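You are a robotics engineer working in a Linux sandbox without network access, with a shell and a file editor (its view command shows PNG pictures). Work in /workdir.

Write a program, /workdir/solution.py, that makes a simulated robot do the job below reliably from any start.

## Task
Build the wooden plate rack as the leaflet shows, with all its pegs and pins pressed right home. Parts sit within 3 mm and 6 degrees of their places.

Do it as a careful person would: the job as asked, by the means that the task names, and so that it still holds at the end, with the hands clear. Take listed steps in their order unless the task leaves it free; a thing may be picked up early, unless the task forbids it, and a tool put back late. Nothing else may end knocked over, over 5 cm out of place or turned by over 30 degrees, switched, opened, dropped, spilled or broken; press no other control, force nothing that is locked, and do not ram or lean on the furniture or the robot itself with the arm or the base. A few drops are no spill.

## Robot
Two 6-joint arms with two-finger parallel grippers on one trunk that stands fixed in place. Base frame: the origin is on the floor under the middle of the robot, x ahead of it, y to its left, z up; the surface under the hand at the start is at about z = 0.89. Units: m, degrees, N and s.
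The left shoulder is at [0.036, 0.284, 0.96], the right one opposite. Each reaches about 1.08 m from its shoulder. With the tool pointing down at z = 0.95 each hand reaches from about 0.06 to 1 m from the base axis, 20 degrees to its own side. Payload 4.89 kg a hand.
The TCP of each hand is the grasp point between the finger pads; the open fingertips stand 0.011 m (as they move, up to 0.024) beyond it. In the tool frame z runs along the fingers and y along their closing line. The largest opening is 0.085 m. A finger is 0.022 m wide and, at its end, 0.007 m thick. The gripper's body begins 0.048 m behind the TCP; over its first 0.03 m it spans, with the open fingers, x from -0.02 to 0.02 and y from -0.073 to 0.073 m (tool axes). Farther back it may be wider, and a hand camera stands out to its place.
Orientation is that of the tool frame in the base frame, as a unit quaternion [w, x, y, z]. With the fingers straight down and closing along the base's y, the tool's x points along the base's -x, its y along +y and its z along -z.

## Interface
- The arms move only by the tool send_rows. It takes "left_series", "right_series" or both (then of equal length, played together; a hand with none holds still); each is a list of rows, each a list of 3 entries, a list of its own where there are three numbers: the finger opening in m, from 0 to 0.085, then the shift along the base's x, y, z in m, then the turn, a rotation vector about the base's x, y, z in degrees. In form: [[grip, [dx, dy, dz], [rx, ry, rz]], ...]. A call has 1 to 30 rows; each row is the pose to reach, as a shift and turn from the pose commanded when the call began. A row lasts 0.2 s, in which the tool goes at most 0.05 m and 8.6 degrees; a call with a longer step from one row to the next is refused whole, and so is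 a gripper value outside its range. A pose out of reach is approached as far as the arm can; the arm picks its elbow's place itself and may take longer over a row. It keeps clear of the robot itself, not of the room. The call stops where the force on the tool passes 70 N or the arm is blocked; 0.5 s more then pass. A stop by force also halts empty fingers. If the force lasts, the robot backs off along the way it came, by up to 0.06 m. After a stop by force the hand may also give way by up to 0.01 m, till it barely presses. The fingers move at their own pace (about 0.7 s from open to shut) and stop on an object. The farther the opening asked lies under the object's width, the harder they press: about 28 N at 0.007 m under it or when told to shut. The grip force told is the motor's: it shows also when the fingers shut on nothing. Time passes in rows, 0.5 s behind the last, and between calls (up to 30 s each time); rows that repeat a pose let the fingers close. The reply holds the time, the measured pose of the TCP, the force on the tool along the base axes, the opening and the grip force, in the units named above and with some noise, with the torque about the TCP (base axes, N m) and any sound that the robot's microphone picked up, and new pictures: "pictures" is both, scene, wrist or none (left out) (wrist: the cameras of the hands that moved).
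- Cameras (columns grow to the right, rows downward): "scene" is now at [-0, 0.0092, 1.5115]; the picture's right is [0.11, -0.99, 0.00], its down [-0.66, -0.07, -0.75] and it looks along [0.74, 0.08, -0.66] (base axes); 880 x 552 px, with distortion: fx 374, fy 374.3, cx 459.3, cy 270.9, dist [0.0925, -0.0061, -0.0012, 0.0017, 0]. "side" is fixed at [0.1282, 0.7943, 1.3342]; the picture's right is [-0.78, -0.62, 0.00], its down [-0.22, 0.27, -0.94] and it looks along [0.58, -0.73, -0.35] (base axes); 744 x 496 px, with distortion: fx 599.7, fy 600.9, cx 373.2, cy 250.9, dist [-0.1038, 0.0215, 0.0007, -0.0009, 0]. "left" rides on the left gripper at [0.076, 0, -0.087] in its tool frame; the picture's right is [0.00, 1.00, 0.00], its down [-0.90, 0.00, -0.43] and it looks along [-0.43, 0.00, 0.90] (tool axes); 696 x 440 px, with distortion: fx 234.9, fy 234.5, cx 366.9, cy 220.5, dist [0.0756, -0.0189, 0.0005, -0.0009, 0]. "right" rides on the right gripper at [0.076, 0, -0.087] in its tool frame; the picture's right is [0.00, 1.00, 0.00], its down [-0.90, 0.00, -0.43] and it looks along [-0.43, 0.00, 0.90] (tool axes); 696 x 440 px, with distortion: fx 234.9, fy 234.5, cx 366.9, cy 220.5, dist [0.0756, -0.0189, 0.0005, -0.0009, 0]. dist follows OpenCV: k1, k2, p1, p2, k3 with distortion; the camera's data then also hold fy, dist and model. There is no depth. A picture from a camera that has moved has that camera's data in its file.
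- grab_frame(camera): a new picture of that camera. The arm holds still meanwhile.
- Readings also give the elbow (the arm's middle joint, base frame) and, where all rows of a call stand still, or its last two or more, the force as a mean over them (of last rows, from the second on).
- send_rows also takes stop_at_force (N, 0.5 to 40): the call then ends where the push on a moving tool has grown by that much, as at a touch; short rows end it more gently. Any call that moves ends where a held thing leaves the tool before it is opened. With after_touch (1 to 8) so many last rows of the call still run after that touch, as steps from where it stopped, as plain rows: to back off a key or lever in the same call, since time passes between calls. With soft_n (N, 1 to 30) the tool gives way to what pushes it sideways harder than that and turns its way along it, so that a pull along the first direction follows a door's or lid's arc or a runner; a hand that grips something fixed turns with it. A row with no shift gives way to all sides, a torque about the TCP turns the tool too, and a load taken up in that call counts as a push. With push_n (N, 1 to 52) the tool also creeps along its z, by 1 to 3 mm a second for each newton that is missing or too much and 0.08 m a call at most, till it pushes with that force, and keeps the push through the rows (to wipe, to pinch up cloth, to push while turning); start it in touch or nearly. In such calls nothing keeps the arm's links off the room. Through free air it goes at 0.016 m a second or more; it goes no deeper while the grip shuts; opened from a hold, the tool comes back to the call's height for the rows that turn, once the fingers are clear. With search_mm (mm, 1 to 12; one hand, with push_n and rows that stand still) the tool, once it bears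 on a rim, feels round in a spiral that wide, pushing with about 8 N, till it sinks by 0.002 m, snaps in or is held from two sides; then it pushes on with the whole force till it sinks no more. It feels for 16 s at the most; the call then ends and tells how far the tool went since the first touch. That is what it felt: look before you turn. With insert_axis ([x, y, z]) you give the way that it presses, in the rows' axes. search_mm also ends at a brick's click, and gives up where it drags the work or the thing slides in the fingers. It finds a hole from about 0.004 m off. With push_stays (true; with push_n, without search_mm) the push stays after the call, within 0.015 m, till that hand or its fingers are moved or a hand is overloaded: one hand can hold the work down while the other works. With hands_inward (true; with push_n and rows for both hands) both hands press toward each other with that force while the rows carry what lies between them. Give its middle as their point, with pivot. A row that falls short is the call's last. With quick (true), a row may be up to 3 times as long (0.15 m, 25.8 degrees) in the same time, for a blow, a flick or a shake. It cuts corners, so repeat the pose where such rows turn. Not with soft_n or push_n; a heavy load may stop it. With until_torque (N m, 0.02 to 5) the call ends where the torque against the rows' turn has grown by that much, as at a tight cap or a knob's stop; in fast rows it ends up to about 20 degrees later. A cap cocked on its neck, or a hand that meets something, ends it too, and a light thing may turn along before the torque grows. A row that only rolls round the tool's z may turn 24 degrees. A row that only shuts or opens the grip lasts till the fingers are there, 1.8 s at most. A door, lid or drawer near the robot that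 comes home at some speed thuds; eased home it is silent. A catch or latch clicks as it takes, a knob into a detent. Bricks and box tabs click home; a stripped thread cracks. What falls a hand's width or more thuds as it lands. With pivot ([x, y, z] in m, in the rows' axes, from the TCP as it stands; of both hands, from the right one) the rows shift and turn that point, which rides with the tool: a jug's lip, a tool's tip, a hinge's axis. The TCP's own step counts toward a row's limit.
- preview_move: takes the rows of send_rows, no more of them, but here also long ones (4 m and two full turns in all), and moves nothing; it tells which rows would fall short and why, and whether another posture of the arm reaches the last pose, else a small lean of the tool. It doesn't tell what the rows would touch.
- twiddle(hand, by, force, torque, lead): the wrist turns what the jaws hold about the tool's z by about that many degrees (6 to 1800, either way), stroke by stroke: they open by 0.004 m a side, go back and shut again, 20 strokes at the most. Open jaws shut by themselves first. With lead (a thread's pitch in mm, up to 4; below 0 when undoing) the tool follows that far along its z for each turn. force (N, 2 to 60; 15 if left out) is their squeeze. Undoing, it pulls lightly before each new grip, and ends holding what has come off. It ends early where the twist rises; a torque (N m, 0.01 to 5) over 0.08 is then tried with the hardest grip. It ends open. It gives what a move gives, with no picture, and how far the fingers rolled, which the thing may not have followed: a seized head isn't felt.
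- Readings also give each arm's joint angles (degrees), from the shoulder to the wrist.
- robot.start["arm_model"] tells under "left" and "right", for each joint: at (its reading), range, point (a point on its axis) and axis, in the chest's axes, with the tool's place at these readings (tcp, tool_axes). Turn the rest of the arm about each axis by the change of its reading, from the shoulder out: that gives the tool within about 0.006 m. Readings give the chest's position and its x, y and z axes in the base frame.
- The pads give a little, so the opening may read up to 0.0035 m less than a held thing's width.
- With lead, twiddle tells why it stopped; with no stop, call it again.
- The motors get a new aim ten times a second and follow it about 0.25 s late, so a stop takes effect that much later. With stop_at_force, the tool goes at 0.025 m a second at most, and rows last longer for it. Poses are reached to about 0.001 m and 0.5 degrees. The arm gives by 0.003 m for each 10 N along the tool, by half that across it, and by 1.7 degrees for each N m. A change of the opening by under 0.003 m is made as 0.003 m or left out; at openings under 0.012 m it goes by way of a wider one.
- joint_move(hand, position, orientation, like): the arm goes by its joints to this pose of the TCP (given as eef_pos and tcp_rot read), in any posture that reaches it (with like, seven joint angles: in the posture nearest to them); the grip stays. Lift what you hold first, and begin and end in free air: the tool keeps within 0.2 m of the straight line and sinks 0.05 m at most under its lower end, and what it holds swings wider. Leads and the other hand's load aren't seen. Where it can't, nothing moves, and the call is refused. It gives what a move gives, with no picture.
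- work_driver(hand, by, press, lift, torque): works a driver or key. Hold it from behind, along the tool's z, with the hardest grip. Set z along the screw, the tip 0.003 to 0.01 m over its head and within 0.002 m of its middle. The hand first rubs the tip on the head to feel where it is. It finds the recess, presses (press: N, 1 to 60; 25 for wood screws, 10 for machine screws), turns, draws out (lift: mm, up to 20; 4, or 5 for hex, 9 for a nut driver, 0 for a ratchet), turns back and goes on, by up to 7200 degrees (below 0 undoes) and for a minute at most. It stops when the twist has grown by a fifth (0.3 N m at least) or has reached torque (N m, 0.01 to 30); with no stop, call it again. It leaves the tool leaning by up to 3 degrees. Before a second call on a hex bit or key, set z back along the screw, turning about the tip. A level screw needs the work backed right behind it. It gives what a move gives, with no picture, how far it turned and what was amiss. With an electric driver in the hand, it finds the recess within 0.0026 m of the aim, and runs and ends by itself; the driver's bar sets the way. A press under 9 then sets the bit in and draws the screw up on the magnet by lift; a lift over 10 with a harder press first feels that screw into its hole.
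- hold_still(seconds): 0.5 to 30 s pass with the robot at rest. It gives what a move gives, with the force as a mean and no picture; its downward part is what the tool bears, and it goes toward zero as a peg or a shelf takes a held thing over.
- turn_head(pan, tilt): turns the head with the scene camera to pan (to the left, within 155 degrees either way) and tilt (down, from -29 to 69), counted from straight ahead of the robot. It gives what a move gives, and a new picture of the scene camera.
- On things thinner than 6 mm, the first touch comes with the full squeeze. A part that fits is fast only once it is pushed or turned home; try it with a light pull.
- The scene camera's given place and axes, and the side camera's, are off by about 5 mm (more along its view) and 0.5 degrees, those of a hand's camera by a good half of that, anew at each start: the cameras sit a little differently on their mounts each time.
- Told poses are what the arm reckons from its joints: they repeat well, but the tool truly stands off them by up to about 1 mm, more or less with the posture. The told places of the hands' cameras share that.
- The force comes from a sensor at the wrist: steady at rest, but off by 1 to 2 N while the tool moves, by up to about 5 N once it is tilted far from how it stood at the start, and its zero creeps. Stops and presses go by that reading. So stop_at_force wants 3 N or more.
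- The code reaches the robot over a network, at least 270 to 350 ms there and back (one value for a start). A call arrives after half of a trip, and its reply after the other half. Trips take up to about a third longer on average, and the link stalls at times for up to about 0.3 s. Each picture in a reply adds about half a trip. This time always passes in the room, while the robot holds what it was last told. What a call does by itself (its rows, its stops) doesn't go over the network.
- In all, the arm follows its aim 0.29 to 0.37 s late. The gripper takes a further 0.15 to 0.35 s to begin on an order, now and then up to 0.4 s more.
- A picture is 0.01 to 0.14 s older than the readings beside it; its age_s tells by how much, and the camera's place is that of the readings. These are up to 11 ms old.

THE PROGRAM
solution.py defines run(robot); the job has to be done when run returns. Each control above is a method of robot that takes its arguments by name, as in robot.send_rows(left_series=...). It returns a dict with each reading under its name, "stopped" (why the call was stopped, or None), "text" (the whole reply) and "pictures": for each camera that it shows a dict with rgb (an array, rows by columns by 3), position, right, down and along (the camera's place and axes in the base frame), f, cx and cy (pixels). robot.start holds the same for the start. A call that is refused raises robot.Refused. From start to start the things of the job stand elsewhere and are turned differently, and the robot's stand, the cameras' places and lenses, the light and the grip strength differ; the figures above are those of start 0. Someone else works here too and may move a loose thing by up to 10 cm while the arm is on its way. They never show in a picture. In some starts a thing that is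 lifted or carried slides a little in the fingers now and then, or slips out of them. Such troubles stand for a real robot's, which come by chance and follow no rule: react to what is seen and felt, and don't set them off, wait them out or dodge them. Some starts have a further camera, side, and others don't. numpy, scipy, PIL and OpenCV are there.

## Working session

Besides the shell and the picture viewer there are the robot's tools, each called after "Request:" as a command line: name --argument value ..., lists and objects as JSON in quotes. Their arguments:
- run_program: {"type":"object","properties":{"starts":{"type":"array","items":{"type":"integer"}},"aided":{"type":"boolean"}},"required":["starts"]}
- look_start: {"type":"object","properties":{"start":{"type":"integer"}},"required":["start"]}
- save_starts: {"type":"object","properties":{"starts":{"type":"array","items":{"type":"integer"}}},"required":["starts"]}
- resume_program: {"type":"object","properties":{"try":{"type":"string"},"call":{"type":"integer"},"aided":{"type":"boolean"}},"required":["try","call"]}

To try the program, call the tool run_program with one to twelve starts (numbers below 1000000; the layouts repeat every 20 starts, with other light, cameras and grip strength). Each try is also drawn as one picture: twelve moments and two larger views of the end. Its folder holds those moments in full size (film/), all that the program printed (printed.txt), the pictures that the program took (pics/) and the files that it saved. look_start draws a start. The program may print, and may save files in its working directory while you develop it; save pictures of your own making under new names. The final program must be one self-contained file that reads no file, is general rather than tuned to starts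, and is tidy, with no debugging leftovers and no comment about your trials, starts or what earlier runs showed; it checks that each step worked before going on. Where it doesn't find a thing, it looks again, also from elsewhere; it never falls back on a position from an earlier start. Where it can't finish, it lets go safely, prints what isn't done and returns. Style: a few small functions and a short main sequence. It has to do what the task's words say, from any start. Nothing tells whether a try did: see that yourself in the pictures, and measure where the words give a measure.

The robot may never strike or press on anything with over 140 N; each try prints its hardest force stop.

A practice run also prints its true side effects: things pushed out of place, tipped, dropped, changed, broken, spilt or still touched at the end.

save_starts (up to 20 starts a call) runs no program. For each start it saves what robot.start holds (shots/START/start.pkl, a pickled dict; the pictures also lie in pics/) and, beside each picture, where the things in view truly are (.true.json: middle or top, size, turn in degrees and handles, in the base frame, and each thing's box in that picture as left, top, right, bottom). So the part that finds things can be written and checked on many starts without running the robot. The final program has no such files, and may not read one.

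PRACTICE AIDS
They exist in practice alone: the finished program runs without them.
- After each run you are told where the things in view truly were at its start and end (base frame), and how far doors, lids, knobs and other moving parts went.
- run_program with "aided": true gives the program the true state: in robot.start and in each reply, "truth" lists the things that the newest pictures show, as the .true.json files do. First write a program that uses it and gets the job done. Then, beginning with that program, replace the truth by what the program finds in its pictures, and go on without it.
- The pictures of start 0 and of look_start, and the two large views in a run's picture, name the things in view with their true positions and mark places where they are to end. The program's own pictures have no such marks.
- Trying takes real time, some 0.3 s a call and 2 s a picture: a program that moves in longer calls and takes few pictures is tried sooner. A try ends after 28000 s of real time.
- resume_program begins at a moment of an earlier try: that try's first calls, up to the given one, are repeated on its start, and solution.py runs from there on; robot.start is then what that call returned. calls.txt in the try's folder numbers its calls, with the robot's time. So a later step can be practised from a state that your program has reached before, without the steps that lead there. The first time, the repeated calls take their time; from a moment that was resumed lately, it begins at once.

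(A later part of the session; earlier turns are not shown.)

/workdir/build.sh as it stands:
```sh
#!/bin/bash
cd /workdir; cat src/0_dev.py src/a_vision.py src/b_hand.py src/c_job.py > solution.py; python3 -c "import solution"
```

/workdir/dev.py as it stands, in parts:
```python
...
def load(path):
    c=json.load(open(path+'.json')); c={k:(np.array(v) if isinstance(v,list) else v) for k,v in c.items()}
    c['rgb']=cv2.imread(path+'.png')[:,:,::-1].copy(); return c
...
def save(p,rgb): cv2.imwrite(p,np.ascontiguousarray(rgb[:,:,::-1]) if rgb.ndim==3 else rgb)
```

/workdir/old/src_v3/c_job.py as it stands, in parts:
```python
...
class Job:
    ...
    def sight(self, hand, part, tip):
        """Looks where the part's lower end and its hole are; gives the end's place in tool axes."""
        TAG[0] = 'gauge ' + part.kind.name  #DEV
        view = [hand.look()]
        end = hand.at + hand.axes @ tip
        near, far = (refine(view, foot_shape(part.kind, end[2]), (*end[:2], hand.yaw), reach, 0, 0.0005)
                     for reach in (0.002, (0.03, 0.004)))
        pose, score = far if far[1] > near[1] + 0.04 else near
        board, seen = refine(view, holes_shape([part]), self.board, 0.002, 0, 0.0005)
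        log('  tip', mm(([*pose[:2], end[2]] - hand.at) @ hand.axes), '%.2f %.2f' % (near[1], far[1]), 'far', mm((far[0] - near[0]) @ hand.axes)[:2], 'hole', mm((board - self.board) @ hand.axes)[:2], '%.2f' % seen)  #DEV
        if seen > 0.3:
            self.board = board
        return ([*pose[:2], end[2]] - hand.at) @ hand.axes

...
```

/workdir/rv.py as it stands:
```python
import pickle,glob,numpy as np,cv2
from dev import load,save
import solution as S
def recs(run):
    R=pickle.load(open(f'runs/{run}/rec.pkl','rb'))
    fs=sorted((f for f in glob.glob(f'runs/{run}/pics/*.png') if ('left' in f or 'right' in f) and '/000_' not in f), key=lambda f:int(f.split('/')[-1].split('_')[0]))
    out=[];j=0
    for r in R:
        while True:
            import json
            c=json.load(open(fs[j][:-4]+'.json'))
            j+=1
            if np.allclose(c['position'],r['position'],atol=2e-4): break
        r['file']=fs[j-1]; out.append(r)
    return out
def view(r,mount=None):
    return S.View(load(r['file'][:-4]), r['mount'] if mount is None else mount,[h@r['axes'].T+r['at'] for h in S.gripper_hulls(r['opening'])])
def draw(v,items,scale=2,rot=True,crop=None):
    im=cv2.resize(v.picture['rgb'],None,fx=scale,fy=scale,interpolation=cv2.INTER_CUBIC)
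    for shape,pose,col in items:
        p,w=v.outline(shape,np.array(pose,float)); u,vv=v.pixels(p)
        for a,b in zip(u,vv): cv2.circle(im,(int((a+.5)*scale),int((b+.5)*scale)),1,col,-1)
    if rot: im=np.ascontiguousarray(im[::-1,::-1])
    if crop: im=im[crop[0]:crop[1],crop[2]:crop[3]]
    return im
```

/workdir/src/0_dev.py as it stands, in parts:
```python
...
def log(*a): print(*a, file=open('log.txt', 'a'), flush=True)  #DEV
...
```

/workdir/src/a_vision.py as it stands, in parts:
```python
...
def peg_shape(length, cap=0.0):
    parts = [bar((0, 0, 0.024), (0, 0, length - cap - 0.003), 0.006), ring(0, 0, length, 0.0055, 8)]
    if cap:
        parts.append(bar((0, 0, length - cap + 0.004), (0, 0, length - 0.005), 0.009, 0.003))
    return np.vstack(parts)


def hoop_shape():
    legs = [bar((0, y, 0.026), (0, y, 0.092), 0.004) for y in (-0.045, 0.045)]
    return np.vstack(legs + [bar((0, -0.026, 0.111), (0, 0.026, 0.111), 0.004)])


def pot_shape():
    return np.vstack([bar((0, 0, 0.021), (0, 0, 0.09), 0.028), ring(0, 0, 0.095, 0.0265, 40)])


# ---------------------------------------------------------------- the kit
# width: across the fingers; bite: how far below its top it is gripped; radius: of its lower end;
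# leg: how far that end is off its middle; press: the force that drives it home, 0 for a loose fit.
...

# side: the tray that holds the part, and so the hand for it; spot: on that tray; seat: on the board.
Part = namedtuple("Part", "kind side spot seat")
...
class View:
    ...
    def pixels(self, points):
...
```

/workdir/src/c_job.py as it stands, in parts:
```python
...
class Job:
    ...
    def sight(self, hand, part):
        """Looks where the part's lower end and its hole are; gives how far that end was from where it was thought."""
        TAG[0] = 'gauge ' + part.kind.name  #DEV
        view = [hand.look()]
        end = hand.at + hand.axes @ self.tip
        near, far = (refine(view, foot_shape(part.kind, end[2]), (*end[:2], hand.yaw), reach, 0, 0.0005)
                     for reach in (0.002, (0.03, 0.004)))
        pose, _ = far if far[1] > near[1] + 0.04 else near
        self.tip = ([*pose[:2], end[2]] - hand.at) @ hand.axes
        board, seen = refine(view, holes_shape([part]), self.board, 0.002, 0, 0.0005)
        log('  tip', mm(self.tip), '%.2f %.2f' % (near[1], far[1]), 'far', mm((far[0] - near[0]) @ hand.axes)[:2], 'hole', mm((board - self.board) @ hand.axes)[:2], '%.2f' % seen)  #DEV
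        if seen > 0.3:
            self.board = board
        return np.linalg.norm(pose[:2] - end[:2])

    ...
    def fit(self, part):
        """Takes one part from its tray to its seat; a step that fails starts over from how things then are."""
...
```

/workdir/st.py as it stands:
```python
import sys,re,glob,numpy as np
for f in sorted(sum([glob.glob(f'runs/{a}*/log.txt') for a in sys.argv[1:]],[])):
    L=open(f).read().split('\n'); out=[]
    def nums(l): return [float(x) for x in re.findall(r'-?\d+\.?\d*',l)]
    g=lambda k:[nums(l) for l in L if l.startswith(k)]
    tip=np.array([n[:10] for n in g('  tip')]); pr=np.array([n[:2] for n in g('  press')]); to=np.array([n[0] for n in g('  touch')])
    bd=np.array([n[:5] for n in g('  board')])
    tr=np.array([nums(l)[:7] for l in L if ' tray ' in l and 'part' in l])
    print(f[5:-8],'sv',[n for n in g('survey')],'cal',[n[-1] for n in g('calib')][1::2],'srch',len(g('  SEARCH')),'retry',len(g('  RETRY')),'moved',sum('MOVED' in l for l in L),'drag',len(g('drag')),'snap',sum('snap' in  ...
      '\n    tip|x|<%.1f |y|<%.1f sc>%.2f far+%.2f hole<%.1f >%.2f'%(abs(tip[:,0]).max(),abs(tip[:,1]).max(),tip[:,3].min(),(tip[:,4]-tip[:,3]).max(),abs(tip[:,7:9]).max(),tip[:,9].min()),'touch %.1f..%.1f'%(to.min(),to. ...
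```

```bash
cd /workdir && grep -B6 -A8 -E "touch True (-7|5\.8|6\.4)" runs/012_start4[29]/log.txt -h | cut -c1-150; echo ----; grep -B9 -A8 RETRY runs/012_start40/log.txt | cut -c1-150; echo ---; grep -E "press [-0-9.]+ 1.[4-9]" -B8 runs/012_start4[15]/log.txt -h | grep -E "tray|press" | cut -c1-100; grep -B1 -A1 ^drag runs/012_start4[23]/log.txt -h | cut -c1-100
```

```text
   note right  ['heard: snap'] [562.7, -70.3, 956.8] 0.0119 636.8
  pushed 16.1 [0.9, 0.7, 10.4]
  press 0.7 -0.2 [-0.1, -1.7, 31.3]
hoop tray [-0.1, 0.4] 0.0 0.51 part [0, 0] 0.34 slack [-1.1, -0.6, 0.0]
  board [-0.8, -1.8] -0.19 0.41 0.47 
  tip [-2.1, 0.2, 105.2] 0.26 0.26 far [0.0, 0.0] hole [-0.6, -0.4] 0.33
  touch True 5.8 [-0.2, -0.1, 1.0]
  tip [-1.1, 0.4, 99.4] 0.24 0.24 far [0.0, 0.0] hole [0.3, 0.1] 0.33
  in 16.5 xy [-0.3, -0.1] [-0.2, 0.2, 0.7] True
  pushed 16.5 [-0.2, 0.2, 0.7]
  press -0.3 -0.3 [-0.3, 0.1, 1.6]
hoop tray [-0.1, -0.2] 0.0 0.51 part [0, 0] 0.31 slack [-0.4, 1.0, 0.0]
  board [1.2, 2.2] 0.3 0.46 0.56 
  tip [0.4, 0.4, 104.1] 0.25 0.25 far [0.0, 0.0] hole [-0.3, 0.0] 0.37
  touch True -0.1 [-0.2, -1.2, 0.3]
--
  in 16.1 xy [0.3, 0.3] [0.0, -0.5, 0.7] True
  pushed 16.1 [0.0, -0.5, 0.7]
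  press -0.2 -0.2 [-0.5, -0.9, 0.3]
spoon pot tray [-0.8, 2.2] 0.1 0.43 part [0, 0] 0.51 slack [-0.4, 1.2, 0.0]
  board [0.3, 0.1] 0.0 0.19 0.34 
  tip [0.3, 0.0, 83.4] 0.23 0.23 far [0.0, 0.0] hole [-0.6, 0.1] 0.49
  touch True -7.1 [-0.7, -0.4, 0.5]
  tip [-1.8, 0.7, 90.5] 0.21 0.21 far [0.0, -0.0] hole [-0.2, 0.0] 0.52
  in 16.1 xy [0.5, -0.3] [-0.7, -1.2, 0.8] True
  pushed 16.1 [-0.7, -1.2, 0.8]
  press 0.7 0.7 [-1.1, -1.0, 1.2]
green-tipped pin tray [0.0, 0.0] -0.1 0.57 part [0, 0] 0.42 slack [-0.6, 2.0, 0.0]
  board [-0.7, -0.2] 0.13 0.21 0.37 
  tip [-0.1, 0.5, 88.5] 0.27 0.27 far [0.0, 0.0] hole [0.1, 0.3] 0.33
  touch True 0.3 [-0.1, -1.0, 0.8]
--
   note right  ['heard: snap'] [590.8, 33.4, 957.4] 0.012 631.7
  pushed 16.1 [-2.3, -1.2, 11.0]
  press 0.5 -0.4 [-2.2, -0.6, 32.1]
hoop tray [-0.2, -0.0] -0.1 0.56 part [0, 0] 0.34 slack [0.9, -0.7, 0.0]
  board [1.7, 0.2] -0.56 0.44 0.50 
  tip [-0.8, 0.6, 105.0] 0.19 0.19 far [0.0, 0.0] hole [-0.3, 0.2] 0.35
  touch True 6.4 [-1.4, 0.4, -0.1]
  tip [0.1, 1.1, 98.6] 0.17 0.17 far [0.0, 0.0] hole [0.1, 0.1] 0.35
  in 15.9 xy [0.9, -0.5] [-0.5, 0.8, 0.2] True
  pushed 15.9 [-0.5, 0.8, 0.2]
  press -0.3 -0.3 [-0.5, 0.9, -0.2]
hoop tray [-0.8, -0.5] 0.1 0.51 part [0, 0] 0.38 slack [-0.8, -1.1, 0.0]
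  board [-2.8, -0.9] 0.76 0.39 0.47 
  tip [0.2, 0.4, 104.2] 0.18 0.18 far [0.0, 0.0] hole [0.2, 0.1] 0.34
  touch True -0.0 [-0.7, 0.5, -0.6]
----
  press 0.6 0.0 [-0.5, 0.9, 32.1]
long peg tray [1.0, 0.3] 0.1 0.49 part [0, 0] 0.40 slack [-0.3, 0.9, 0.0]
  board [-0.6, -0.2] 0.0 0.33 0.39 
  tip [0.7, 2.5, 103.5] 0.11 0.11 far [0.0, 0.0] hole [-0.4, 0.0] 0.66
  touch True 0.4 [-0.3, 0.5, 1.4]
  tip [0.5, 2.6, 103.1] 0.08 0.11 far [-0.1, -3.0] hole [-0.1, 0.1] 0.66
  in -0.4 xy [0.4, -0.0] [-0.1, 0.7, 1.3] True
  SEARCH 0.8 xy [-0.9, -0.7] [1.7, 1.5, 5.8]
  pushed 0.8 [1.7, 1.5, 5.8]
  RETRY
  board [-0.1, 0.4] 0.04 0.33 0.38 
  tip [1.3, 1.1, 103.1] 0.07 0.08 far [-0.6, -1.7] hole [0.1, -0.1] 0.67
  touch True 0.6 [-0.5, 0.6, 0.9]
  tip [1.1, -0.8, 102.5] 0.09 0.09 far [0.0, 0.0] hole [0.2, 0.1] 0.68
  in 11.9 xy [0.4, -0.0] [-0.5, 0.0, -0.4] True
   note left  ['heard: snap'] [545.8, 108.5, 1001.2] 0.0118 448.5
  pushed 16.3 [-1.6, 0.7, 11.2]
  press 0.6 -0.3 [-0.7, 1.2, 32.1]
---
  press 0.3 0.3 [0.2, -0.4, 2.1]
spoon pot tray [-1.5, 1.9] 0.0 0.44 part [0, 0] 0.52 slack [-0.4, -1.3, 0.0]
  press 1.8 1.8 [-0.1, -0.7, 2.4]
  press -0.0 -0.0 [0.0, -0.2, 0.7]
spoon pot tray [0.0, 2.2] 0.2 0.42 part [0, 0] 0.52 slack [1.3, 0.2, 0.0]
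  press 1.4 1.4 [0.0, -0.4, 1.1]
  board [1.2, 1.8] 0.24 0.45 0.45 
drag right [-25.0, 20.0, 0.0] w 0.0168
  board [5.3, -4.0] -2.42 0.52 0.52 MOVED
  board [0.1, 0.1] -0.09 0.46 0.47 
drag right [-10.0, 5.0, 0.0] w 0.0168
  board [2.5, -1.8] -1.11 0.51 0.52 MOVED
--
  board [-1.5, 0.7] -0.04 0.43 0.43 
drag right [-30.0, 15.0, 0.0] w 0.0168
  board [5.2, -5.7] -2.85 0.42 0.42 MOVED
  board [0.3, -0.1] -0.09 0.43 0.43 
drag right [-10.0, 5.0, 0.0] w 0.0168
  board [2.4, -1.7] -1.01 0.40 0.40 MOVED
```

```bash
cd /workdir && cat > t10.py <<'E'
import sys,numpy as np,cv2
from rv import *
rows=[]
for name,runs in (('spoon',['012_start42','012_start43']),('hoop',['012_start42','012_start43'])):
    ims=[]
    for run in runs:
        R=[r for r in recs(run) if name in r['tag'] and not r['tag'].startswith('pick')][:3]
        for r in R:
            v=view(r); im=draw(v,[],scale=1.6); h,w=im.shape[:2]
            u,vv=v.pixels(r['at']+r['axes']@[0,0,0.0]); cu,cv=int(w-u*1.6),int(h-vv*1.6)
            c=im[max(0,cv-130):max(0,cv-130)+360,cu-130:cu+130].copy(); cv2.putText(c,run[-2:]+' '+r['tag'][:5]+' %.1f'%(r['opening']*1e3),(3,350),0,0.6,(255,0,0),2); ims.append(c)
    rows.append(np.hstack(ims))
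save('v/a.png',np.vstack(rows))
E
python3 t10.py
```

```text
(no output)
```

View /workdir/v/a.png

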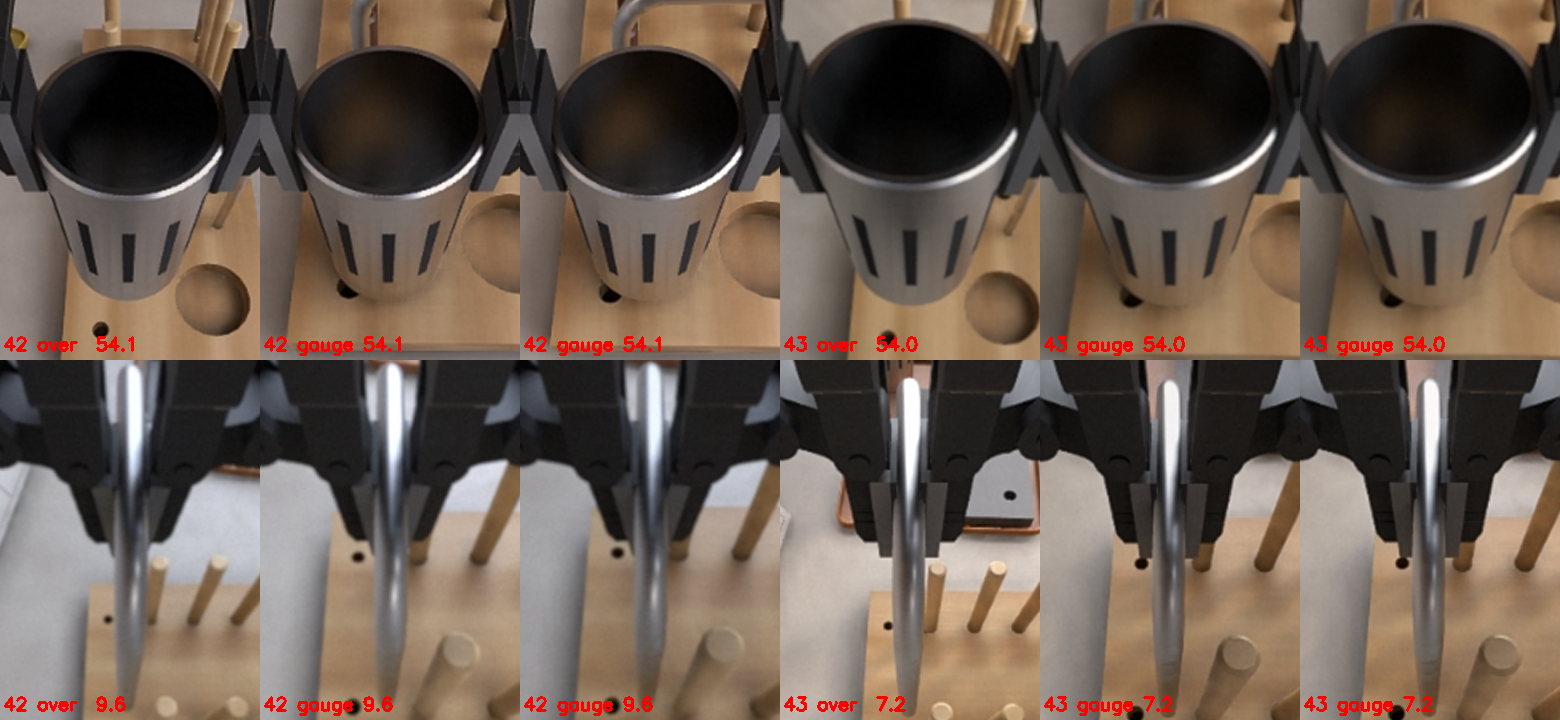

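```bash
cd /workdir && cat > t11.py <<'E'
import glob,re,numpy as np,pickle,sys
rows=[]
for f in sum([glob.glob(f'runs/{a}*/log.txt') for a in sys.argv[1:]],[]):
    R=pickle.load(open(f[:-7]+'rec.pkl','rb')); G=[r for r in R if r['tag'].startswith('gauge')]; gi=-1
    kind=None;cur=None
    for l in open(f):
        n=[float(x) for x in re.findall(r'-?\d+\.?\d*',l)]
        if ' tray ' in l and 'part' in l: kind=l.split()[0]
        if l.startswith('  tip'): tip=n; gi+=1
        if l.startswith('  in'): cur=dict(kind=kind,x=tip[0],y=tip[1],sc=tip[3],d=n[0],e=np.r_[n[1:3],0]@G[gi]['axes'],s=None,run=f[5:-8],ax=G[gi]['axes']); rows.append(cur)
        if l.startswith('  SEARCH'): cur['s']=(n[0],np.r_[n[1:3],0]@cur['ax'])
for k in (('long','short'),('green-tipped',),('hoop',),('spoon',)):
    r=[x for x in rows if x['kind'] in k]
    print(k,len(r),'y mean %.2f sd %.2f; x mean %.2f sd %.2f'%(np.mean([x['y'] for x in r]),np.std([x['y'] for x in r]),np.mean([x['x'] for x in r]),np.std([x['x'] for x in r])),[ '%d/%d'%(sum(x['d']<4 for x in r if a<=abs(x['y'])<b),sum(a<=abs(x['y'])<b for x in r)) for a,b in((0,.3),(.3,.6),(.6,.9),(.9,9))])
    for x in r:
        if x['s']: print('   ',x['run'][-2:],x['kind'][:2],'tip',x['x'],x['y'],'sc',x['sc'],'in',x['d'],'err',x['e'][:2].round(1),'->',x['s'][0],x['s'][1][:2].round(1))
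E
python3 t11.py 011 012
```

```text
('long', 'short') 122 y mean -0.03 sd 0.45; x mean -0.48 sd 0.61 ['9/64', '7/36', '4/17', '2/5']
    28 lo tip -0.9 -1.4 sc 0.22 in 0.4 err [-0.3  0.7] -> 1.0 [1.7 1.2]
    37 lo tip 0.1 -0.5 sc 0.28 in 1.8 err [0.2 0.1] -> 12.2 [-0.5  0.5]
    37 lo tip 0.1 -0.2 sc 0.13 in 1.5 err [0.2 0.2] -> 12.1 [-1.7  0.9]
    35 lo tip 0.4 -0.1 sc 0.32 in 1.5 err [-0.  -0.3] -> 11.8 [0.5 1.4]
    24 lo tip -1.2 -0.2 sc 0.24 in 1.3 err [-0.2 -0.1] -> 11.8 [-0.7  0.7]
    24 sh tip -0.2 0.1 sc 0.4 in 2.1 err [ 0.1 -0.2] -> 14.8 [ 0.  -0.4]
    42 lo tip 0.0 -0.3 sc 0.09 in 1.8 err [ 0.4 -0.2] -> 16.5 [ 2.5 -1.3]
    41 lo tip -0.6 -0.4 sc 0.22 in 1.8 err [-0.3 -0.2] -> 15.0 [-0.2 -1.5]
    40 lo tip -0.6 -0.7 sc 0.13 in 1.7 err [-0.6 -0.2] -> 15.1 [-0.5 -0.6]
    40 lo tip -0.2 -0.6 sc 0.13 in 1.7 err [-0.2 -0.3] -> 12.1 [-0.6  0. ]
    40 lo tip 0.5 2.6 sc 0.08 in -0.4 err [-0.4  0.1] -> 0.8 [ 0.7 -0.9]
    40 sh tip -0.8 -0.4 sc 0.39 in 1.7 err [ 0.6 -0.1] -> 15.0 [0.5 0.8]
    49 lo tip -1.8 0.7 sc 0.29 in 1.1 err [-0.1 -0.6] -> 12.0 [-0.7  0.9]
    49 lo tip 0.2 0.6 sc 0.26 in 1.8 err [0.3 0.7] -> 15.2 [-0.9  0.6]
    49 lo tip -0.6 0.5 sc 0.26 in 1.2 err [-0.2  0.6] -> 15.0 [0.2 0.8]
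    49 sh tip -1.3 0.1 sc 0.46 in 1.6 err [ 0.1 -0.1] -> 11.9 [-0.6 -0.2]
    49 sh tip -1.1 0.3 sc 0.44 in 1.1 err [-0.4  0.1] -> 11.6 [-0.5  0.5]
    43 lo tip -0.3 0.4 sc 0.22 in 1.7 err [-0.1  0.1] -> 11.8 [ 0.2 -0.5]
    45 lo tip -0.6 0.1 sc 0.33 in 1.3 err [-0.1 -0.4] -> 15.7 [0.5 0.2]
    47 lo tip -0.5 0.2 sc 0.28 in 1.7 err [-0.4 -0.4] -> 11.5 [-1.1 -0.3]
    47 sh tip -0.5 -0.1 sc 0.44 in 1.5 err [-0.1  0. ] -> 11.7 [-0.  -0.1]
    47 sh tip 0.3 -0.2 sc 0.41 in 1.5 err [-0.4  0.4] -> 15.0 [-0.6 -0.2]
('green-tipped',) 24 y mean -0.05 sd 0.37; x mean -0.28 sd 0.51 ['5/13', '1/7', '1/4', '0/0']
    35 gr tip -0.1 0.1 sc 0.23 in 1.4 err [ 0.3 -0.4] -> 11.8 [-0.7  0.5]
    24 gr tip -0.2 -0.2 sc 0.31 in 1.4 err [-0.  -0.1] -> 15.6 [-0.  -0.5]
    42 gr tip -0.6 -0.2 sc 0.3 in 1.5 err [0.1 0.3] -> 12.0 [-0.4  0.9]
    41 gr tip -0.2 -0.1 sc 0.3 in 1.3 err [ 0.2 -0.2] -> 11.9 [-0.5  0.7]
    46 gr tip -1.3 0.1 sc 0.29 in 1.6 err [-0.2 -0.2] -> 15.8 [-0.8  0.5]
    43 gr tip 0.1 -0.8 sc 0.17 in 1.5 err [-0.6  0.5] -> 11.6 [0.2 0. ]
    47 gr tip -0.7 -0.3 sc 0.34 in 1.7 err [0.7 0.2] -> 15.9 [0.5 0.3]
('hoop',) 24 y mean 0.52 sd 0.57; x mean -0.43 sd 0.51 ['0/9', '0/5', '0/4', '0/6']
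('spoon',) 12 y mean -0.14 sd 0.47; x mean -0.67 sd 0.60 ['0/3', '0/5', '0/4', '0/0']
```

```bash
cd /workdir && python3 - <<'E'
def sub(path, a, b):
    s=open(path).read(); assert s.count(a)==1,(path,a,s.count(a)); open(path,'w').write(s.replace(a,b))
A,B,C='src/a_vision.py','src/b_hand.py','src/c_job.py'
s=open(A).read()
i,j=s.index('# width: across'),s.index('# side: the tray')
s=s[:i]+'''# width: across the fingers; bite: how far below its top it is gripped; sway: how far its lower end can
# swing toward a finger; radius: of that end; leg: how far that end is off the middle;
# press: the force that drives it home, 0 for a loose fit.
Kind = namedtuple("Kind", "name shape height width bite sway radius leg press")
LONG_PEG = Kind("long peg", peg_shape(0.115), 0.115, 0.012, 0.014, 0.0006, 0.006, 0, 32)
SHORT_PEG = Kind("short peg", peg_shape(0.07), 0.07, 0.012, 0.014, 0.0006, 0.006, 0, 32)
HOOP = Kind("hoop", hoop_shape(), 0.1145, 0.008, 0.004, 0.006, 0.004, 0.045, 0)
POT = Kind("spoon pot", pot_shape(), 0.095, 0.055, 0.02, 0.0006, 0.028, 0, 0)
PIN = Kind("green-tipped pin", peg_shape(0.104, 0.022), 0.104, 0.018, 0.016, 0.003, 0.006, 0, 32)

'''+s[j:]
open(A,'w').write(s)
sub(C,'''        pose, _ = far if far[1] > near[1] + 0.04 else near
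        self.tip = ([*pose[:2], end[2]] - hand.at) @ hand.axes
''','''        pose, score = far if far[1] > near[1] + 0.04 else near
        change = np.clip((score - 0.05) / 0.15, 0, 1) * np.array([*(pose - end)[:2], 0])
        self.tip = self.tip + change @ hand.axes
        self.tip[1] = np.clip(self.tip[1], -part.kind.sway, part.kind.sway)
''')
sub(C,'return np.linalg.norm(pose[:2] - end[:2])','return np.linalg.norm(change)')
E
./build.sh
```

```text
(no output)
```

Request:
run_program --starts '[50,51,52,53,54,56,58,59]'

```text
start 50: the program ran to its end; ended at 1077 s after 511 calls; force stops 0; side effects: none; picture: runs/013_start50/film.png
truly, at the start (base frame, m): plate rack board middle [0.596, -0.004, 0.902], turned 157.0 degrees; steel hoop middle [0.736, 0.277, 0.952], turned -8.0 degrees; steel hoop middle [0.76, -0.345, 0.951], turned 0.0 degrees; steel spoon pot middle [0.748, -0.48, 0.941], turned -90.0 degrees; long peg middle [0.595, 0.364, 0.951], turned -98.0 degrees; long peg middle [0.586, 0.298, 0.951], turned -98.0 degrees; long peg middle [0.577, 0.233, 0.951], turned -98.0 degrees; long peg middle [0.671, 0.353, 0.951], turned -98.0 degrees; long peg middle [0.662, 0.288, 0.951], turned -98.0 degrees; long peg middle [0.653, 0.222, 0.951], turned -98.0 degrees; short peg middle [0.608, -0.284, 0.929], turned -90.0 degrees; short peg middle [0.608, -0.35, 0.929], turned -90.0 degrees; short peg middle [0.608, -0.416, 0.929], turned -90.0 degrees; short peg middle [0.685, -0.284, 0.929], turned -90.0 degrees; green-tipped pin middle [0.685, -0.35, 0.946], turned -90.0 degrees; green-tipped pin middle [0.685, -0.416, 0.946], turned -90.0 degrees
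truly, at the end (base frame, m): plate rack board middle [0.558, 0.024, 0.902], turned 156.0 degrees; steel hoop middle [0.706, -0.043, 0.957], turned -25.0 degrees; steel hoop middle [0.5, 0.05, 0.957], turned -24.0 degrees; steel spoon pot middle [0.427, 0.046, 0.946], turned -114.0 degrees; long peg middle [0.691, 0.013, 0.956], turned -114.0 degrees; long peg middle [0.654, -0.069, 0.956], turned -115.0 degrees; long peg middle [0.656, 0.029, 0.956], turned -115.0 degrees; long peg middle [0.619, -0.053, 0.956], turned -115.0 degrees; long peg middle [0.621, 0.045, 0.956], turned -114.0 degrees; long peg middle [0.584, -0.037, 0.956], turned -114.0 degrees; short peg middle [0.587, 0.06, 0.934], turned -114.0 degrees; short peg middle [0.55, -0.022, 0.934], turned -114.0 degrees; short peg middle [0.552, 0.076, 0.934], turned -114.0 degrees; short peg middle [0.515, -0.006, 0.934], turned -115.0 degrees; green-tipped pin middle [0.486, 0.114, 0.951], turned -114.0 degrees; green-tipped pin middle [0.44, 0.134, 0.951], turned -115.0 degrees
The rack is built.

start 51: the program ran to its end; ended at 927 s after 449 calls; force stops 0; side effects: none; picture: runs/013_start51/film.png
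truly, at the start (base frame, m): plate rack board middle [0.625, 0.127, 0.902], turned 164.0 degrees; steel hoop middle [0.741, 0.435, 0.952], turned -2.0 degrees; steel hoop middle [0.76, -0.195, 0.951], turned 0.0 degrees; steel spoon pot middle [0.748, -0.33, 0.941], turned -90.0 degrees; long peg middle [0.59, 0.505, 0.951], turned -92.0 degrees; long peg middle [0.589, 0.439, 0.951], turned -92.0 degrees; long peg middle [0.587, 0.373, 0.951], turned -92.0 degrees; long peg middle [0.667, 0.503, 0.951], turned -92.0 degrees; long peg middle [0.666, 0.437, 0.951], turned -92.0 degrees; long peg middle [0.664, 0.371, 0.951], turned -92.0 degrees; short peg middle [0.608, -0.134, 0.929], turned -90.0 degrees; short peg middle [0.608, -0.2, 0.929], turned -90.0 degrees; short peg middle [0.608, -0.266, 0.929], turned -90.0 degrees; short peg middle [0.685, -0.134, 0.929], turned -90.0 degrees; green-tipped pin middle [0.685, -0.2, 0.946], turned -90.0 degrees; green-tipped pin middle [0.685, -0.266, 0.946], turned -90.0 degrees
truly, at the end (base frame, m): plate rack board middle [0.625, 0.127, 0.902], turned 164.0 degrees; steel hoop middle [0.781, 0.082, 0.957], turned -16.0 degrees; steel hoop middle [0.564, 0.145, 0.957], turned -16.0 degrees; steel spoon pot middle [0.493, 0.129, 0.946], turned -106.0 degrees; long peg middle [0.758, 0.135, 0.956], turned -106.0 degrees; long peg middle [0.733, 0.049, 0.956], turned -107.0 degrees; long peg middle [0.721, 0.146, 0.956], turned -106.0 degrees; long peg middle [0.696, 0.059, 0.956], turned -105.0 degrees; long peg middle [0.685, 0.156, 0.956], turned -106.0 degrees; long peg middle [0.66, 0.07, 0.956], turned -106.0 degrees; short peg middle [0.648, 0.167, 0.934], turned -106.0 degrees; short peg middle [0.623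, 0.081, 0.934], turned -106.0 degrees; short peg middle [0.612, 0.178, 0.934], turned -106.0 degrees; short peg middle [0.587, 0.091, 0.934], turned -106.0 degrees; green-tipped pin middle [0.541, 0.206, 0.951], turned -107.0 degrees; green-tipped pin middle [0.529, -0.105, 0.898], turned 112.0 degrees
Stopped, as a green-tipped pin is not to be found. Not fitted: green-tipped pin.

start 52: the program ran to its end; ended at 899 s after 443 calls; force stops 0; side effects: none; picture: runs/013_start52/film.png
truly, at the start (base frame, m): plate rack board middle [0.541, 0.085, 0.902], turned -2.0 degrees; steel hoop middle [0.621, 0.329, 0.952], turned 5.0 degrees; steel hoop middle [0.66, -0.295, 0.951], turned 0.0 degrees; steel spoon pot middle [0.648, -0.43, 0.941], turned -90.0 degrees; long peg middle [0.464, 0.381, 0.951], turned -85.0 degrees; long peg middle [0.47, 0.316, 0.951], turned -85.0 degrees; long peg middle [0.476, 0.25, 0.951], turned -85.0 degrees; long peg middle [0.54, 0.388, 0.951], turned -85.0 degrees; long peg middle [0.546, 0.323, 0.951], turned -85.0 degrees; long peg middle [0.552, 0.257, 0.951], turned -85.0 degrees; short peg middle [0.508, -0.234, 0.929], turned -90.0 degrees; short peg middle [0.508, -0.3, 0.929], turned -90.0 degrees; short peg middle [0.508, -0.366, 0.929], turned -90.0 degrees; short peg middle [0.585, -0.234, 0.929], turned -90.0 degrees; green-tipped pin middle [0.585, -0.3, 0.946], turned -90.0 degrees; green-tipped pin middle [0.585, -0.366, 0.946], turned -90.0 degrees
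truly, at the end (base frame, m): plate rack board middle [0.541, 0.085, 0.902], turned -2.0 degrees; steel hoop middle [0.605, 0.083, 0.957], turned -2.0 degrees; steel hoop middle [0.379, 0.092, 0.957], turned -2.0 degrees; steel spoon pot middle [0.671, 0.114, 0.946], turned -93.0 degrees; long peg middle [0.414, 0.046, 0.956], turned -92.0 degrees; long peg middle [0.418, 0.136, 0.956], turned -93.0 degrees; long peg middle [0.452, 0.044, 0.956], turned -93.0 degrees; long peg middle [0.456, 0.134, 0.956], turned -93.0 degrees; long peg middle [0.49, 0.042, 0.956], turned -93.0 degrees; long peg middle [0.494, 0.132, 0.956], turned -92.0 degrees; short peg middle [0.528, 0.041, 0.934], turned -92.0 degrees; short peg middle [0.532, 0.131, 0.934], turned -93.0 degrees; short peg middle [0.566, 0.039, 0.934], turned -92.0 degrees; short peg middle [0.57, 0.129, 0.934], turned -93.0 degrees; green-tipped pin middle [0.642, 0.029, 0.951], turned -91.0 degrees; green-tipped pin middle [0.692, 0.027, 0.951], turned -92.0 degrees
The rack is built.

start 53: the program ran to its end; ended at 897 s after 449 calls; force stops 0; side effects: none; picture: runs/013_start53/film.png
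truly, at the start (base frame, m): plate rack board middle [0.558, 0.057, 0.902], turned 28.0 degrees; steel hoop middle [0.677, 0.368, 0.952], turned 7.0 degrees; steel hoop middle [0.71, -0.245, 0.951], turned 0.0 degrees; steel spoon pot middle [0.698, -0.38, 0.941], turned -90.0 degrees; long peg middle [0.518, 0.414, 0.951], turned -83.0 degrees; long peg middle [0.527, 0.349, 0.951], turned -83.0 degrees; long peg middle [0.535, 0.284, 0.951], turned -83.0 degrees; long peg middle [0.595, 0.424, 0.951], turned -83.0 degrees; long peg middle [0.603, 0.359, 0.951], turned -83.0 degrees; long peg middle [0.611, 0.293, 0.951], turned -83.0 degrees; short peg middle [0.558, -0.184, 0.929], turned -90.0 degrees; short peg middle [0.558, -0.25, 0.929], turned -90.0 degrees; short peg middle [0.558, -0.316, 0.929], turned -90.0 degrees; short peg middle [0.635, -0.184, 0.929], turned -90.0 degrees; green-tipped pin middle [0.635, -0.25, 0.946], turned -90.0 degrees; green-tipped pin middle [0.635, -0.316, 0.946], turned -90.0 degrees
truly, at the end (base frame, m): plate rack board middle [0.546, 0.038, 0.902], turned 28.0 degrees; steel hoop middle [0.604, 0.068, 0.957], turned -152.0 degrees; steel hoop middle [0.402, -0.038, 0.957], turned -152.0 degrees; steel spoon pot middle [0.643, 0.127, 0.946], turned -62.0 degrees; long peg middle [0.456, -0.06, 0.956], turned -62.0 degrees; long peg middle [0.414, 0.019, 0.956], turned -62.0 degrees; long peg middle [0.49, -0.043, 0.956], turned -62.0 degrees; long peg middle [0.448, 0.037, 0.956], turned -62.0 degrees; long peg middle [0.523, -0.025, 0.956], turned -62.0 degrees; long peg middle [0.481, 0.055, 0.956], turned -62.0 degrees; short peg middle [0.557, -0.007, 0.934], turned -62.0 degrees; short peg middle [0.515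, 0.072, 0.934], turned -63.0 degrees; short peg middle [0.59, 0.01, 0.934], turned -62.0 degrees; short peg middle [0.549, 0.09, 0.934], turned -63.0 degrees; green-tipped pin middle [0.661, 0.039, 0.951], turned -62.0 degrees; green-tipped pin middle [0.705, 0.063, 0.951], turned -62.0 degrees
The rack is built.

start 54: the program ran to its end; ended at 905 s after 453 calls; force stops 0; side effects: none; picture: runs/013_start54/film.png
truly, at the start (base frame, m): plate rack board middle [0.513, 0.007, 0.902], turned -165.0 degrees; steel hoop middle [0.652, 0.351, 0.952], turned 5.0 degrees; steel hoop middle [0.66, -0.295, 0.951], turned 0.0 degrees; steel spoon pot middle [0.648, -0.43, 0.941], turned -90.0 degrees; long peg middle [0.495, 0.403, 0.951], turned -85.0 degrees; long peg middle [0.501, 0.337, 0.951], turned -85.0 degrees; long peg middle [0.507, 0.272, 0.951], turned -85.0 degrees; long peg middle [0.572, 0.41, 0.951], turned -85.0 degrees; long peg middle [0.578, 0.344, 0.951], turned -85.0 degrees; long peg middle [0.584, 0.279, 0.951], turned -85.0 degrees; short peg middle [0.508, -0.234, 0.929], turned -90.0 degrees; short peg middle [0.508, -0.3, 0.929], turned -90.0 degrees; short peg middle [0.508, -0.366, 0.929], turned -90.0 degrees; short peg middle [0.585, -0.234, 0.929], turned -90.0 degrees; green-tipped pin middle [0.585, -0.3, 0.946], turned -90.0 degrees; green-tipped pin middle [0.585, -0.366, 0.946], turned -90.0 degrees
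truly, at the end (base frame, m): plate rack board middle [0.512, 0.007, 0.902], turned -165.0 degrees; steel hoop middle [0.668, 0.05, 0.957], turned -165.0 degrees; steel hoop middle [0.451, -0.009, 0.957], turned -165.0 degrees; steel spoon pot middle [0.397, -0.059, 0.946], turned -77.0 degrees; long peg middle [0.621, 0.084, 0.956], turned -74.0 degrees; long peg middle [0.645, -0.003, 0.956], turned -74.0 degrees; long peg middle [0.584, 0.074, 0.956], turned -74.0 degrees; long peg middle [0.608, -0.013, 0.956], turned -74.0 degrees; long peg middle [0.548, 0.064, 0.956], turned -74.0 degrees; long peg middle [0.572, -0.023, 0.956], turned -74.0 degrees; short peg middle [0.511, 0.054, 0.934], turned -75.0 degrees; short peg middle [0.535, -0.033, 0.934], turned -74.0 degrees; short peg middle [0.474, 0.043, 0.934], turned -74.0 degrees; short peg middle [0.498, -0.043, 0.934], turned -74.0 degrees; green-tipped pin middle [0.4, 0.03, 0.951], turned -75.0 degrees; green-tipped pin middle [0.351, 0.017, 0.951], turned -74.0 degrees
The rack is built.

start 56: the program ran to its end; ended at 901 s after 447 calls; force stops 0; side effects: none; picture: runs/013_start56/film.png
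truly, at the start (base frame, m): plate rack board middle [0.631, 0.137, 0.902], turned 155.0 degrees; steel hoop middle [0.751, 0.429, 0.952], turned -5.0 degrees; steel hoop middle [0.76, -0.195, 0.951], turned 0.0 degrees; steel spoon pot middle [0.748, -0.33, 0.941], turned -90.0 degrees; long peg middle [0.605, 0.508, 0.951], turned -95.0 degrees; long peg middle [0.599, 0.442, 0.951], turned -95.0 degrees; long peg middle [0.594, 0.376, 0.951], turned -95.0 degrees; long peg middle [0.682, 0.501, 0.951], turned -95.0 degrees; long peg middle [0.676, 0.435, 0.951], turned -95.0 degrees; long peg middle [0.67, 0.37, 0.951], turned -95.0 degrees; short peg middle [0.608, -0.134, 0.929], turned -90.0 degrees; short peg middle [0.608, -0.2, 0.929], turned -90.0 degrees; short peg middle [0.608, -0.266, 0.929], turned -90.0 degrees; short peg middle [0.685, -0.134, 0.929], turned -90.0 degrees; green-tipped pin middle [0.685, -0.2, 0.946], turned -90.0 degrees; green-tipped pin middle [0.685, -0.266, 0.946], turned -90.0 degrees
truly, at the end (base frame, m): plate rack board middle [0.617, 0.126, 0.902], turned 156.0 degrees; steel hoop middle [0.765, 0.059, 0.957], turned -24.0 degrees; steel hoop middle [0.559, 0.152, 0.957], turned -24.0 degrees; steel spoon pot middle [0.486, 0.148, 0.946], turned -114.0 degrees; long peg middle [0.75, 0.116, 0.956], turned -115.0 degrees; long peg middle [0.712, 0.034, 0.956], turned -114.0 degrees; long peg middle [0.715, 0.131, 0.956], turned -114.0 degrees; long peg middle [0.678, 0.049, 0.956], turned -115.0 degrees; long peg middle [0.68, 0.147, 0.956], turned -115.0 degrees; long peg middle [0.643, 0.065, 0.956], turned -114.0 degrees; short peg middle [0.646, 0.163, 0.934], turned -114.0 degrees; short peg middle [0.609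, 0.081, 0.934], turned -115.0 degrees; short peg middle [0.611, 0.178, 0.934], turned -115.0 degrees; short peg middle [0.574, 0.096, 0.934], turned -115.0 degrees; green-tipped pin middle [0.545, 0.216, 0.951], turned -114.0 degrees; green-tipped pin middle [0.499, 0.237, 0.951], turned -114.0 degrees
The rack is built.

start 58: the program ran to its end; ended at 930 s after 452 calls; force stops 0; side effects: none; picture: runs/013_start58/film.png
truly, at the start (base frame, m): plate rack board middle [0.584, 0.024, 0.902], turned 155.0 degrees; steel hoop middle [0.71, 0.396, 0.952], turned 2.0 degrees; steel hoop middle [0.71, -0.245, 0.951], turned 0.0 degrees; steel spoon pot middle [0.698, -0.38, 0.941], turned -90.0 degrees; long peg middle [0.556, 0.458, 0.951], turned -88.0 degrees; long peg middle [0.558, 0.392, 0.951], turned -88.0 degrees; long peg middle [0.56, 0.326, 0.951], turned -88.0 degrees; long peg middle [0.633, 0.46, 0.951], turned -88.0 degrees; long peg middle [0.635, 0.394, 0.951], turned -88.0 degrees; long peg middle [0.637, 0.328, 0.951], turned -88.0 degrees; short peg middle [0.558, -0.184, 0.929], turned -90.0 degrees; short peg middle [0.558, -0.25, 0.929], turned -90.0 degrees; short peg middle [0.558, -0.316, 0.929], turned -90.0 degrees; short peg middle [0.635, -0.184, 0.929], turned -90.0 degrees; green-tipped pin middle [0.635, -0.25, 0.946], turned -90.0 degrees; green-tipped pin middle [0.635, -0.316, 0.946], turned -90.0 degrees
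truly, at the end (base frame, m): plate rack board middle [0.566, 0.036, 0.902], turned 154.0 degrees; steel hoop middle [0.712, -0.035, 0.957], turned -26.0 degrees; steel hoop middle [0.508, 0.063, 0.957], turned -26.0 degrees; steel spoon pot middle [0.435, 0.061, 0.946], turned -116.0 degrees; long peg middle [0.698, 0.022, 0.956], turned -116.0 degrees; long peg middle [0.659, -0.059, 0.956], turned -116.0 degrees; long peg middle [0.664, 0.038, 0.956], turned -116.0 degrees; long peg middle [0.625, -0.043, 0.956], turned -116.0 degrees; long peg middle [0.63, 0.055, 0.956], turned -116.0 degrees; long peg middle [0.59, -0.026, 0.956], turned -116.0 degrees; short peg middle [0.596, 0.071, 0.934], turned -116.0 degrees; short peg middle [0.556, -0.01, 0.934], turned -116.0 degrees; short peg middle [0.561, 0.088, 0.934], turned -116.0 degrees; short peg middle [0.522, 0.007, 0.934], turned -116.0 degrees; green-tipped pin middle [0.496, 0.127, 0.951], turned -117.0 degrees; green-tipped pin middle [0.451, 0.15, 0.951], turned -116.0 degrees
The rack is built.

start 59: the program ran to its end; ended at 894 s after 440 calls; force stops 0; side effects: none; picture: runs/013_start59/film.png
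truly, at the start (base frame, m): plate rack board middle [0.604, 0.059, 0.902], turned -87.0 degrees; steel hoop middle [0.688, 0.373, 0.952], turned -5.0 degrees; steel hoop middle [0.71, -0.245, 0.951], turned 0.0 degrees; steel spoon pot middle [0.698, -0.38, 0.941], turned -90.0 degrees; long peg middle [0.543, 0.453, 0.951], turned -95.0 degrees; long peg middle [0.537, 0.388, 0.951], turned -95.0 degrees; long peg middle [0.531, 0.322, 0.951], turned -95.0 degrees; long peg middle [0.62, 0.446, 0.951], turned -95.0 degrees; long peg middle [0.614, 0.38, 0.951], turned -95.0 degrees; long peg middle [0.607, 0.315, 0.951], turned -95.0 degrees; short peg middle [0.558, -0.184, 0.929], turned -90.0 degrees; short peg middle [0.558, -0.25, 0.929], turned -90.0 degrees; short peg middle [0.558, -0.316, 0.929], turned -90.0 degrees; short peg middle [0.635, -0.184, 0.929], turned -90.0 degrees; green-tipped pin middle [0.635, -0.25, 0.946], turned -90.0 degrees; green-tipped pin middle [0.635, -0.316, 0.946], turned -90.0 degrees
truly, at the end (base frame, m): plate rack board middle [0.604, 0.059, 0.902], turned -87.0 degrees; steel hoop middle [0.597, 0.221, 0.957], turned -88.0 degrees; steel hoop middle [0.607, -0.005, 0.957], turned -87.0 degrees; steel spoon pot middle [0.644, -0.067, 0.946], turned -177.0 degrees; long peg middle [0.554, 0.182, 0.956], turned -177.0 degrees; long peg middle [0.644, 0.186, 0.956], turned -178.0 degrees; long peg middle [0.556, 0.144, 0.956], turned -178.0 degrees; long peg middle [0.646, 0.148, 0.956], turned -178.0 degrees; long peg middle [0.557, 0.106, 0.956], turned -169.0 degrees; long peg middle [0.647, 0.11, 0.956], turned -175.0 degrees; short peg middle [0.559, 0.068, 0.934], turned -177.0 degrees; short peg middle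 [0.649, 0.072, 0.934], turned -178.0 degrees; short peg middle [0.561, 0.03, 0.934], turned -178.0 degrees; short peg middle [0.651, 0.034, 0.934], turned -169.0 degrees; green-tipped pin middle [0.557, -0.046, 0.951], turned -178.0 degrees; green-tipped pin middle [0.559, -0.097, 0.951], turned 171.0 degrees
The rack is built.
```

```bash
cd /workdir && cp solution.py keep_v5.py; cp -r src old/src_v5; python3 st.py 013 | cut -c1-200; tail -22 runs/013_start51/log.txt | cut -c1-220; echo; grep -B7 RETRY runs/013_start50/log.txt | cut -c1-140
```

```text
013_start50 sv [[0.57, 0.36, 0.43]] cal [0.19] srch 7 retry 3 moved 1 drag 1 snap 12 thud 0 
    tip|x|<38.2 |y|<2.4 sc>0.09 far+0.05 hole<1.1 >0.15 touch -4.4..6.4 proud -1.2..0.7 board>0.11 0.27 tray>0.34 part>0.30
013_start51 sv [[0.54, 0.35, 0.43], [0.4, 0.52, 0.51], [0.4, 0.52, 0.51], [0.4, 0.51, 0.51], [0.4, 0.51, 0.51], [0.4, 0.51, 0.51]] cal [0.26] srch 2 retry 2 moved 1 drag 0 snap 11 thud 1 
    tip|x|<1.3 |y|<0.6 sc>0.13 far+0.00 hole<1.3 >0.32 touch -0.1..5.6 proud -0.8..0.8 board>0.12 0.30 tray>0.35 part>0.04
013_start52 sv [[0.59, 0.38, 0.44]] cal [0.16] srch 2 retry 0 moved 0 drag 0 snap 12 thud 0 
    tip|x|<1.4 |y|<0.6 sc>0.16 far+0.00 hole<0.9 >0.34 touch -3.3..3.5 proud -0.2..1.5 board>0.18 0.29 tray>0.34 part>0.38
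013_start53 sv [[0.6, 0.37, 0.45]] cal [0.19] srch 2 retry 0 moved 0 drag 1 snap 12 thud 0 
    tip|x|<1.6 |y|<1.2 sc>0.14 far+0.00 hole<0.9 >0.36 touch -0.3..0.3 proud -0.3..0.9 board>0.16 0.26 tray>0.37 part>0.34
013_start54 sv [[0.47, 0.31, 0.42]] cal [0.16] srch 3 retry 1 moved 0 drag 0 snap 12 thud 0 
    tip|x|<1.0 |y|<0.9 sc>0.13 far+0.00 hole<1.2 >0.28 touch -0.4..0.2 proud -0.6..0.9 board>0.11 0.26 tray>0.33 part>0.34
013_start56 sv [[0.53, 0.36, 0.43]] cal [0.17] srch 0 retry 0 moved 1 drag 1 snap 12 thud 0 
    tip|x|<1.8 |y|<0.8 sc>0.08 far+0.03 hole<0.6 >0.35 touch -0.5..0.4 proud -0.5..0.7 board>0.14 0.31 tray>0.36 part>0.33
013_start58 sv [[0.52, 0.34, 0.43]] cal [0.19] srch 3 retry 0 moved 1 drag 1 snap 12 thud 0 
    tip|x|<1.2 |y|<0.6 sc>0.15 far+0.00 hole<0.6 >0.33 touch -0.3..0.3 proud -0.6..0.9 board>0.11 0.30 tray>0.36 part>0.39
013_start59 sv [[0.52, 0.35, 0.43]] cal [0.22] srch 3 retry 0 moved 0 drag 0 snap 12 thud 0 
    tip|x|<1.5 |y|<0.9 sc>0.13 far+0.02 hole<0.7 >0.37 touch -0.3..0.9 proud -0.5..1.0 board>0.13 0.25 tray>0.34 part>0.31
  tip [0.1, -0.1, 87.6] 0.13 0.13 far [0.0, 0.0] hole [0.7, -1.3] 0.32
  touch True -0.0 [-0.1, -0.1, 0.6]
  tip [0.1, -0.1, 87.6] 0.13 0.13 far [0.0, 0.0] hole [-0.3, 0.1] 0.34
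  in 1.4 xy [0.4, 0.3] [-0.3, 1.3, 1.7] True
  SEARCH 12.0 xy [1.2, 1.8] [-1.1, 0.3, 1.7]
   note right  ['heard: snap'] [540.5, 205.3, 986.5] 0.0177 800.9
  pushed 16.1 [-0.9, -0.2, 10.0]
  press 0.3 -0.4 [-1.6, -0.5, 31.6]
green-tipped pin tray [-0.2, 0.3] 0.0 0.55 part [0, 0] 0.43 slack [-0.8, -0.6, 0.0]
   note right stopped in row 14 (right hand): the held thing left the tool; the commanded pose is now the measured one ['heard: thud'] [545.0, 88.0, 1120.9] 0.0 831.8
  board [1.1, 1.9] 0.38 0.16 0.30 
  RETRY
green-tipped pin tray [-0.2, -0.2] -0.1 0.52 part [0, 0] 0.04 slack [-0.7, -0.8, 0.0]
survey [0.4  0.52 0.51]
green-tipped pin tray [-12.1, 0.6] 0.5 0.54 part [0, 0] 0.06 slack [-0.9, -0.7, 0.0]
survey [0.4  0.52 0.51]
green-tipped pin tray [-12.1, 0.7] 0.6 0.53 part [0, 0] 0.06 slack [-0.7, -0.7, 0.0]
survey [0.4  0.51 0.51]
green-tipped pin tray [-12.1, 0.6] 0.6 0.52 part [0, 0] 0.06 slack [-1.0, -1.0, 0.0]
survey [0.4  0.51 0.51]
green-tipped pin tray [-12.1, 0.5] 0.5 0.53 part [0, 0] 0.06 slack [-1.0, -0.9, 0.0]
survey [0.4  0.51 0.51]

  tip [-30.3, -2.4, 110.3] 0.18 0.23 far [-30.7, -2.9] hole [-0.1, 0.5] 0.34
  tip [-30.0, -0.7, 110.4] 0.16 0.17 far [-0.0, -0.1] hole [0.4, -0.3] 0.35
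  touch True -4.4 [-0.3, -1.0, 1.0]
  tip [-31.0, -0.2, 114.7] 0.17 0.17 far [0.0, 0.0] hole [-0.1, 0.1] 0.35
  in 0.3 xy [0.3, -0.5] [-0.9, -0.7, 1.7] True
  SEARCH 2.5 xy [0.4, -1.3] [-1.6, -1.2, 8.4]
  pushed 2.5 [-1.6, -1.2, 8.4]
  RETRY
  board [0.5, -0.3] -0.07 0.37 0.45 
  tip [-32.1, -1.4, 114.4] 0.16 0.16 far [0.0, 0.0] hole [-0.1, 0.4] 0.35
  touch True 2.2 [-0.8, -1.0, 0.8]
  tip [-31.6, -1.7, 112.2] 0.15 0.15 far [0.0, 0.0] hole [0.1, -0.1] 0.34
  in -0.2 xy [-0.2, 0.2] [-0.6, -0.3, 0.9] True
  SEARCH 3.2 xy [-0.3, 0.0] [-1.4, -1.3, 7.3]
  pushed 3.2 [-1.4, -1.3, 7.3]
  RETRY
  board [0.3, 0.1] 0.04 0.37 0.46 
  tip [-33.2, -1.7, 111.8] 0.13 0.16 far [-1.4, -0.3] hole [0.2, 0.6] 0.34
  touch True 3.3 [-0.4, -0.7, 0.6]
  tip [-34.2, -2.0, 108.1] 0.16 0.16 far [0.1, -0.0] hole [-0.3, -0.1] 0.35
  in -0.6 xy [-0.7, -0.6] [-0.4, 0.0, 0.4] True
  SEARCH 4.2 xy [-0.0, -1.2] [-1.2, -1.0, 8.7]
  pushed 5.6 [-0.5, -0.1, -0.5]
  RETRY
```

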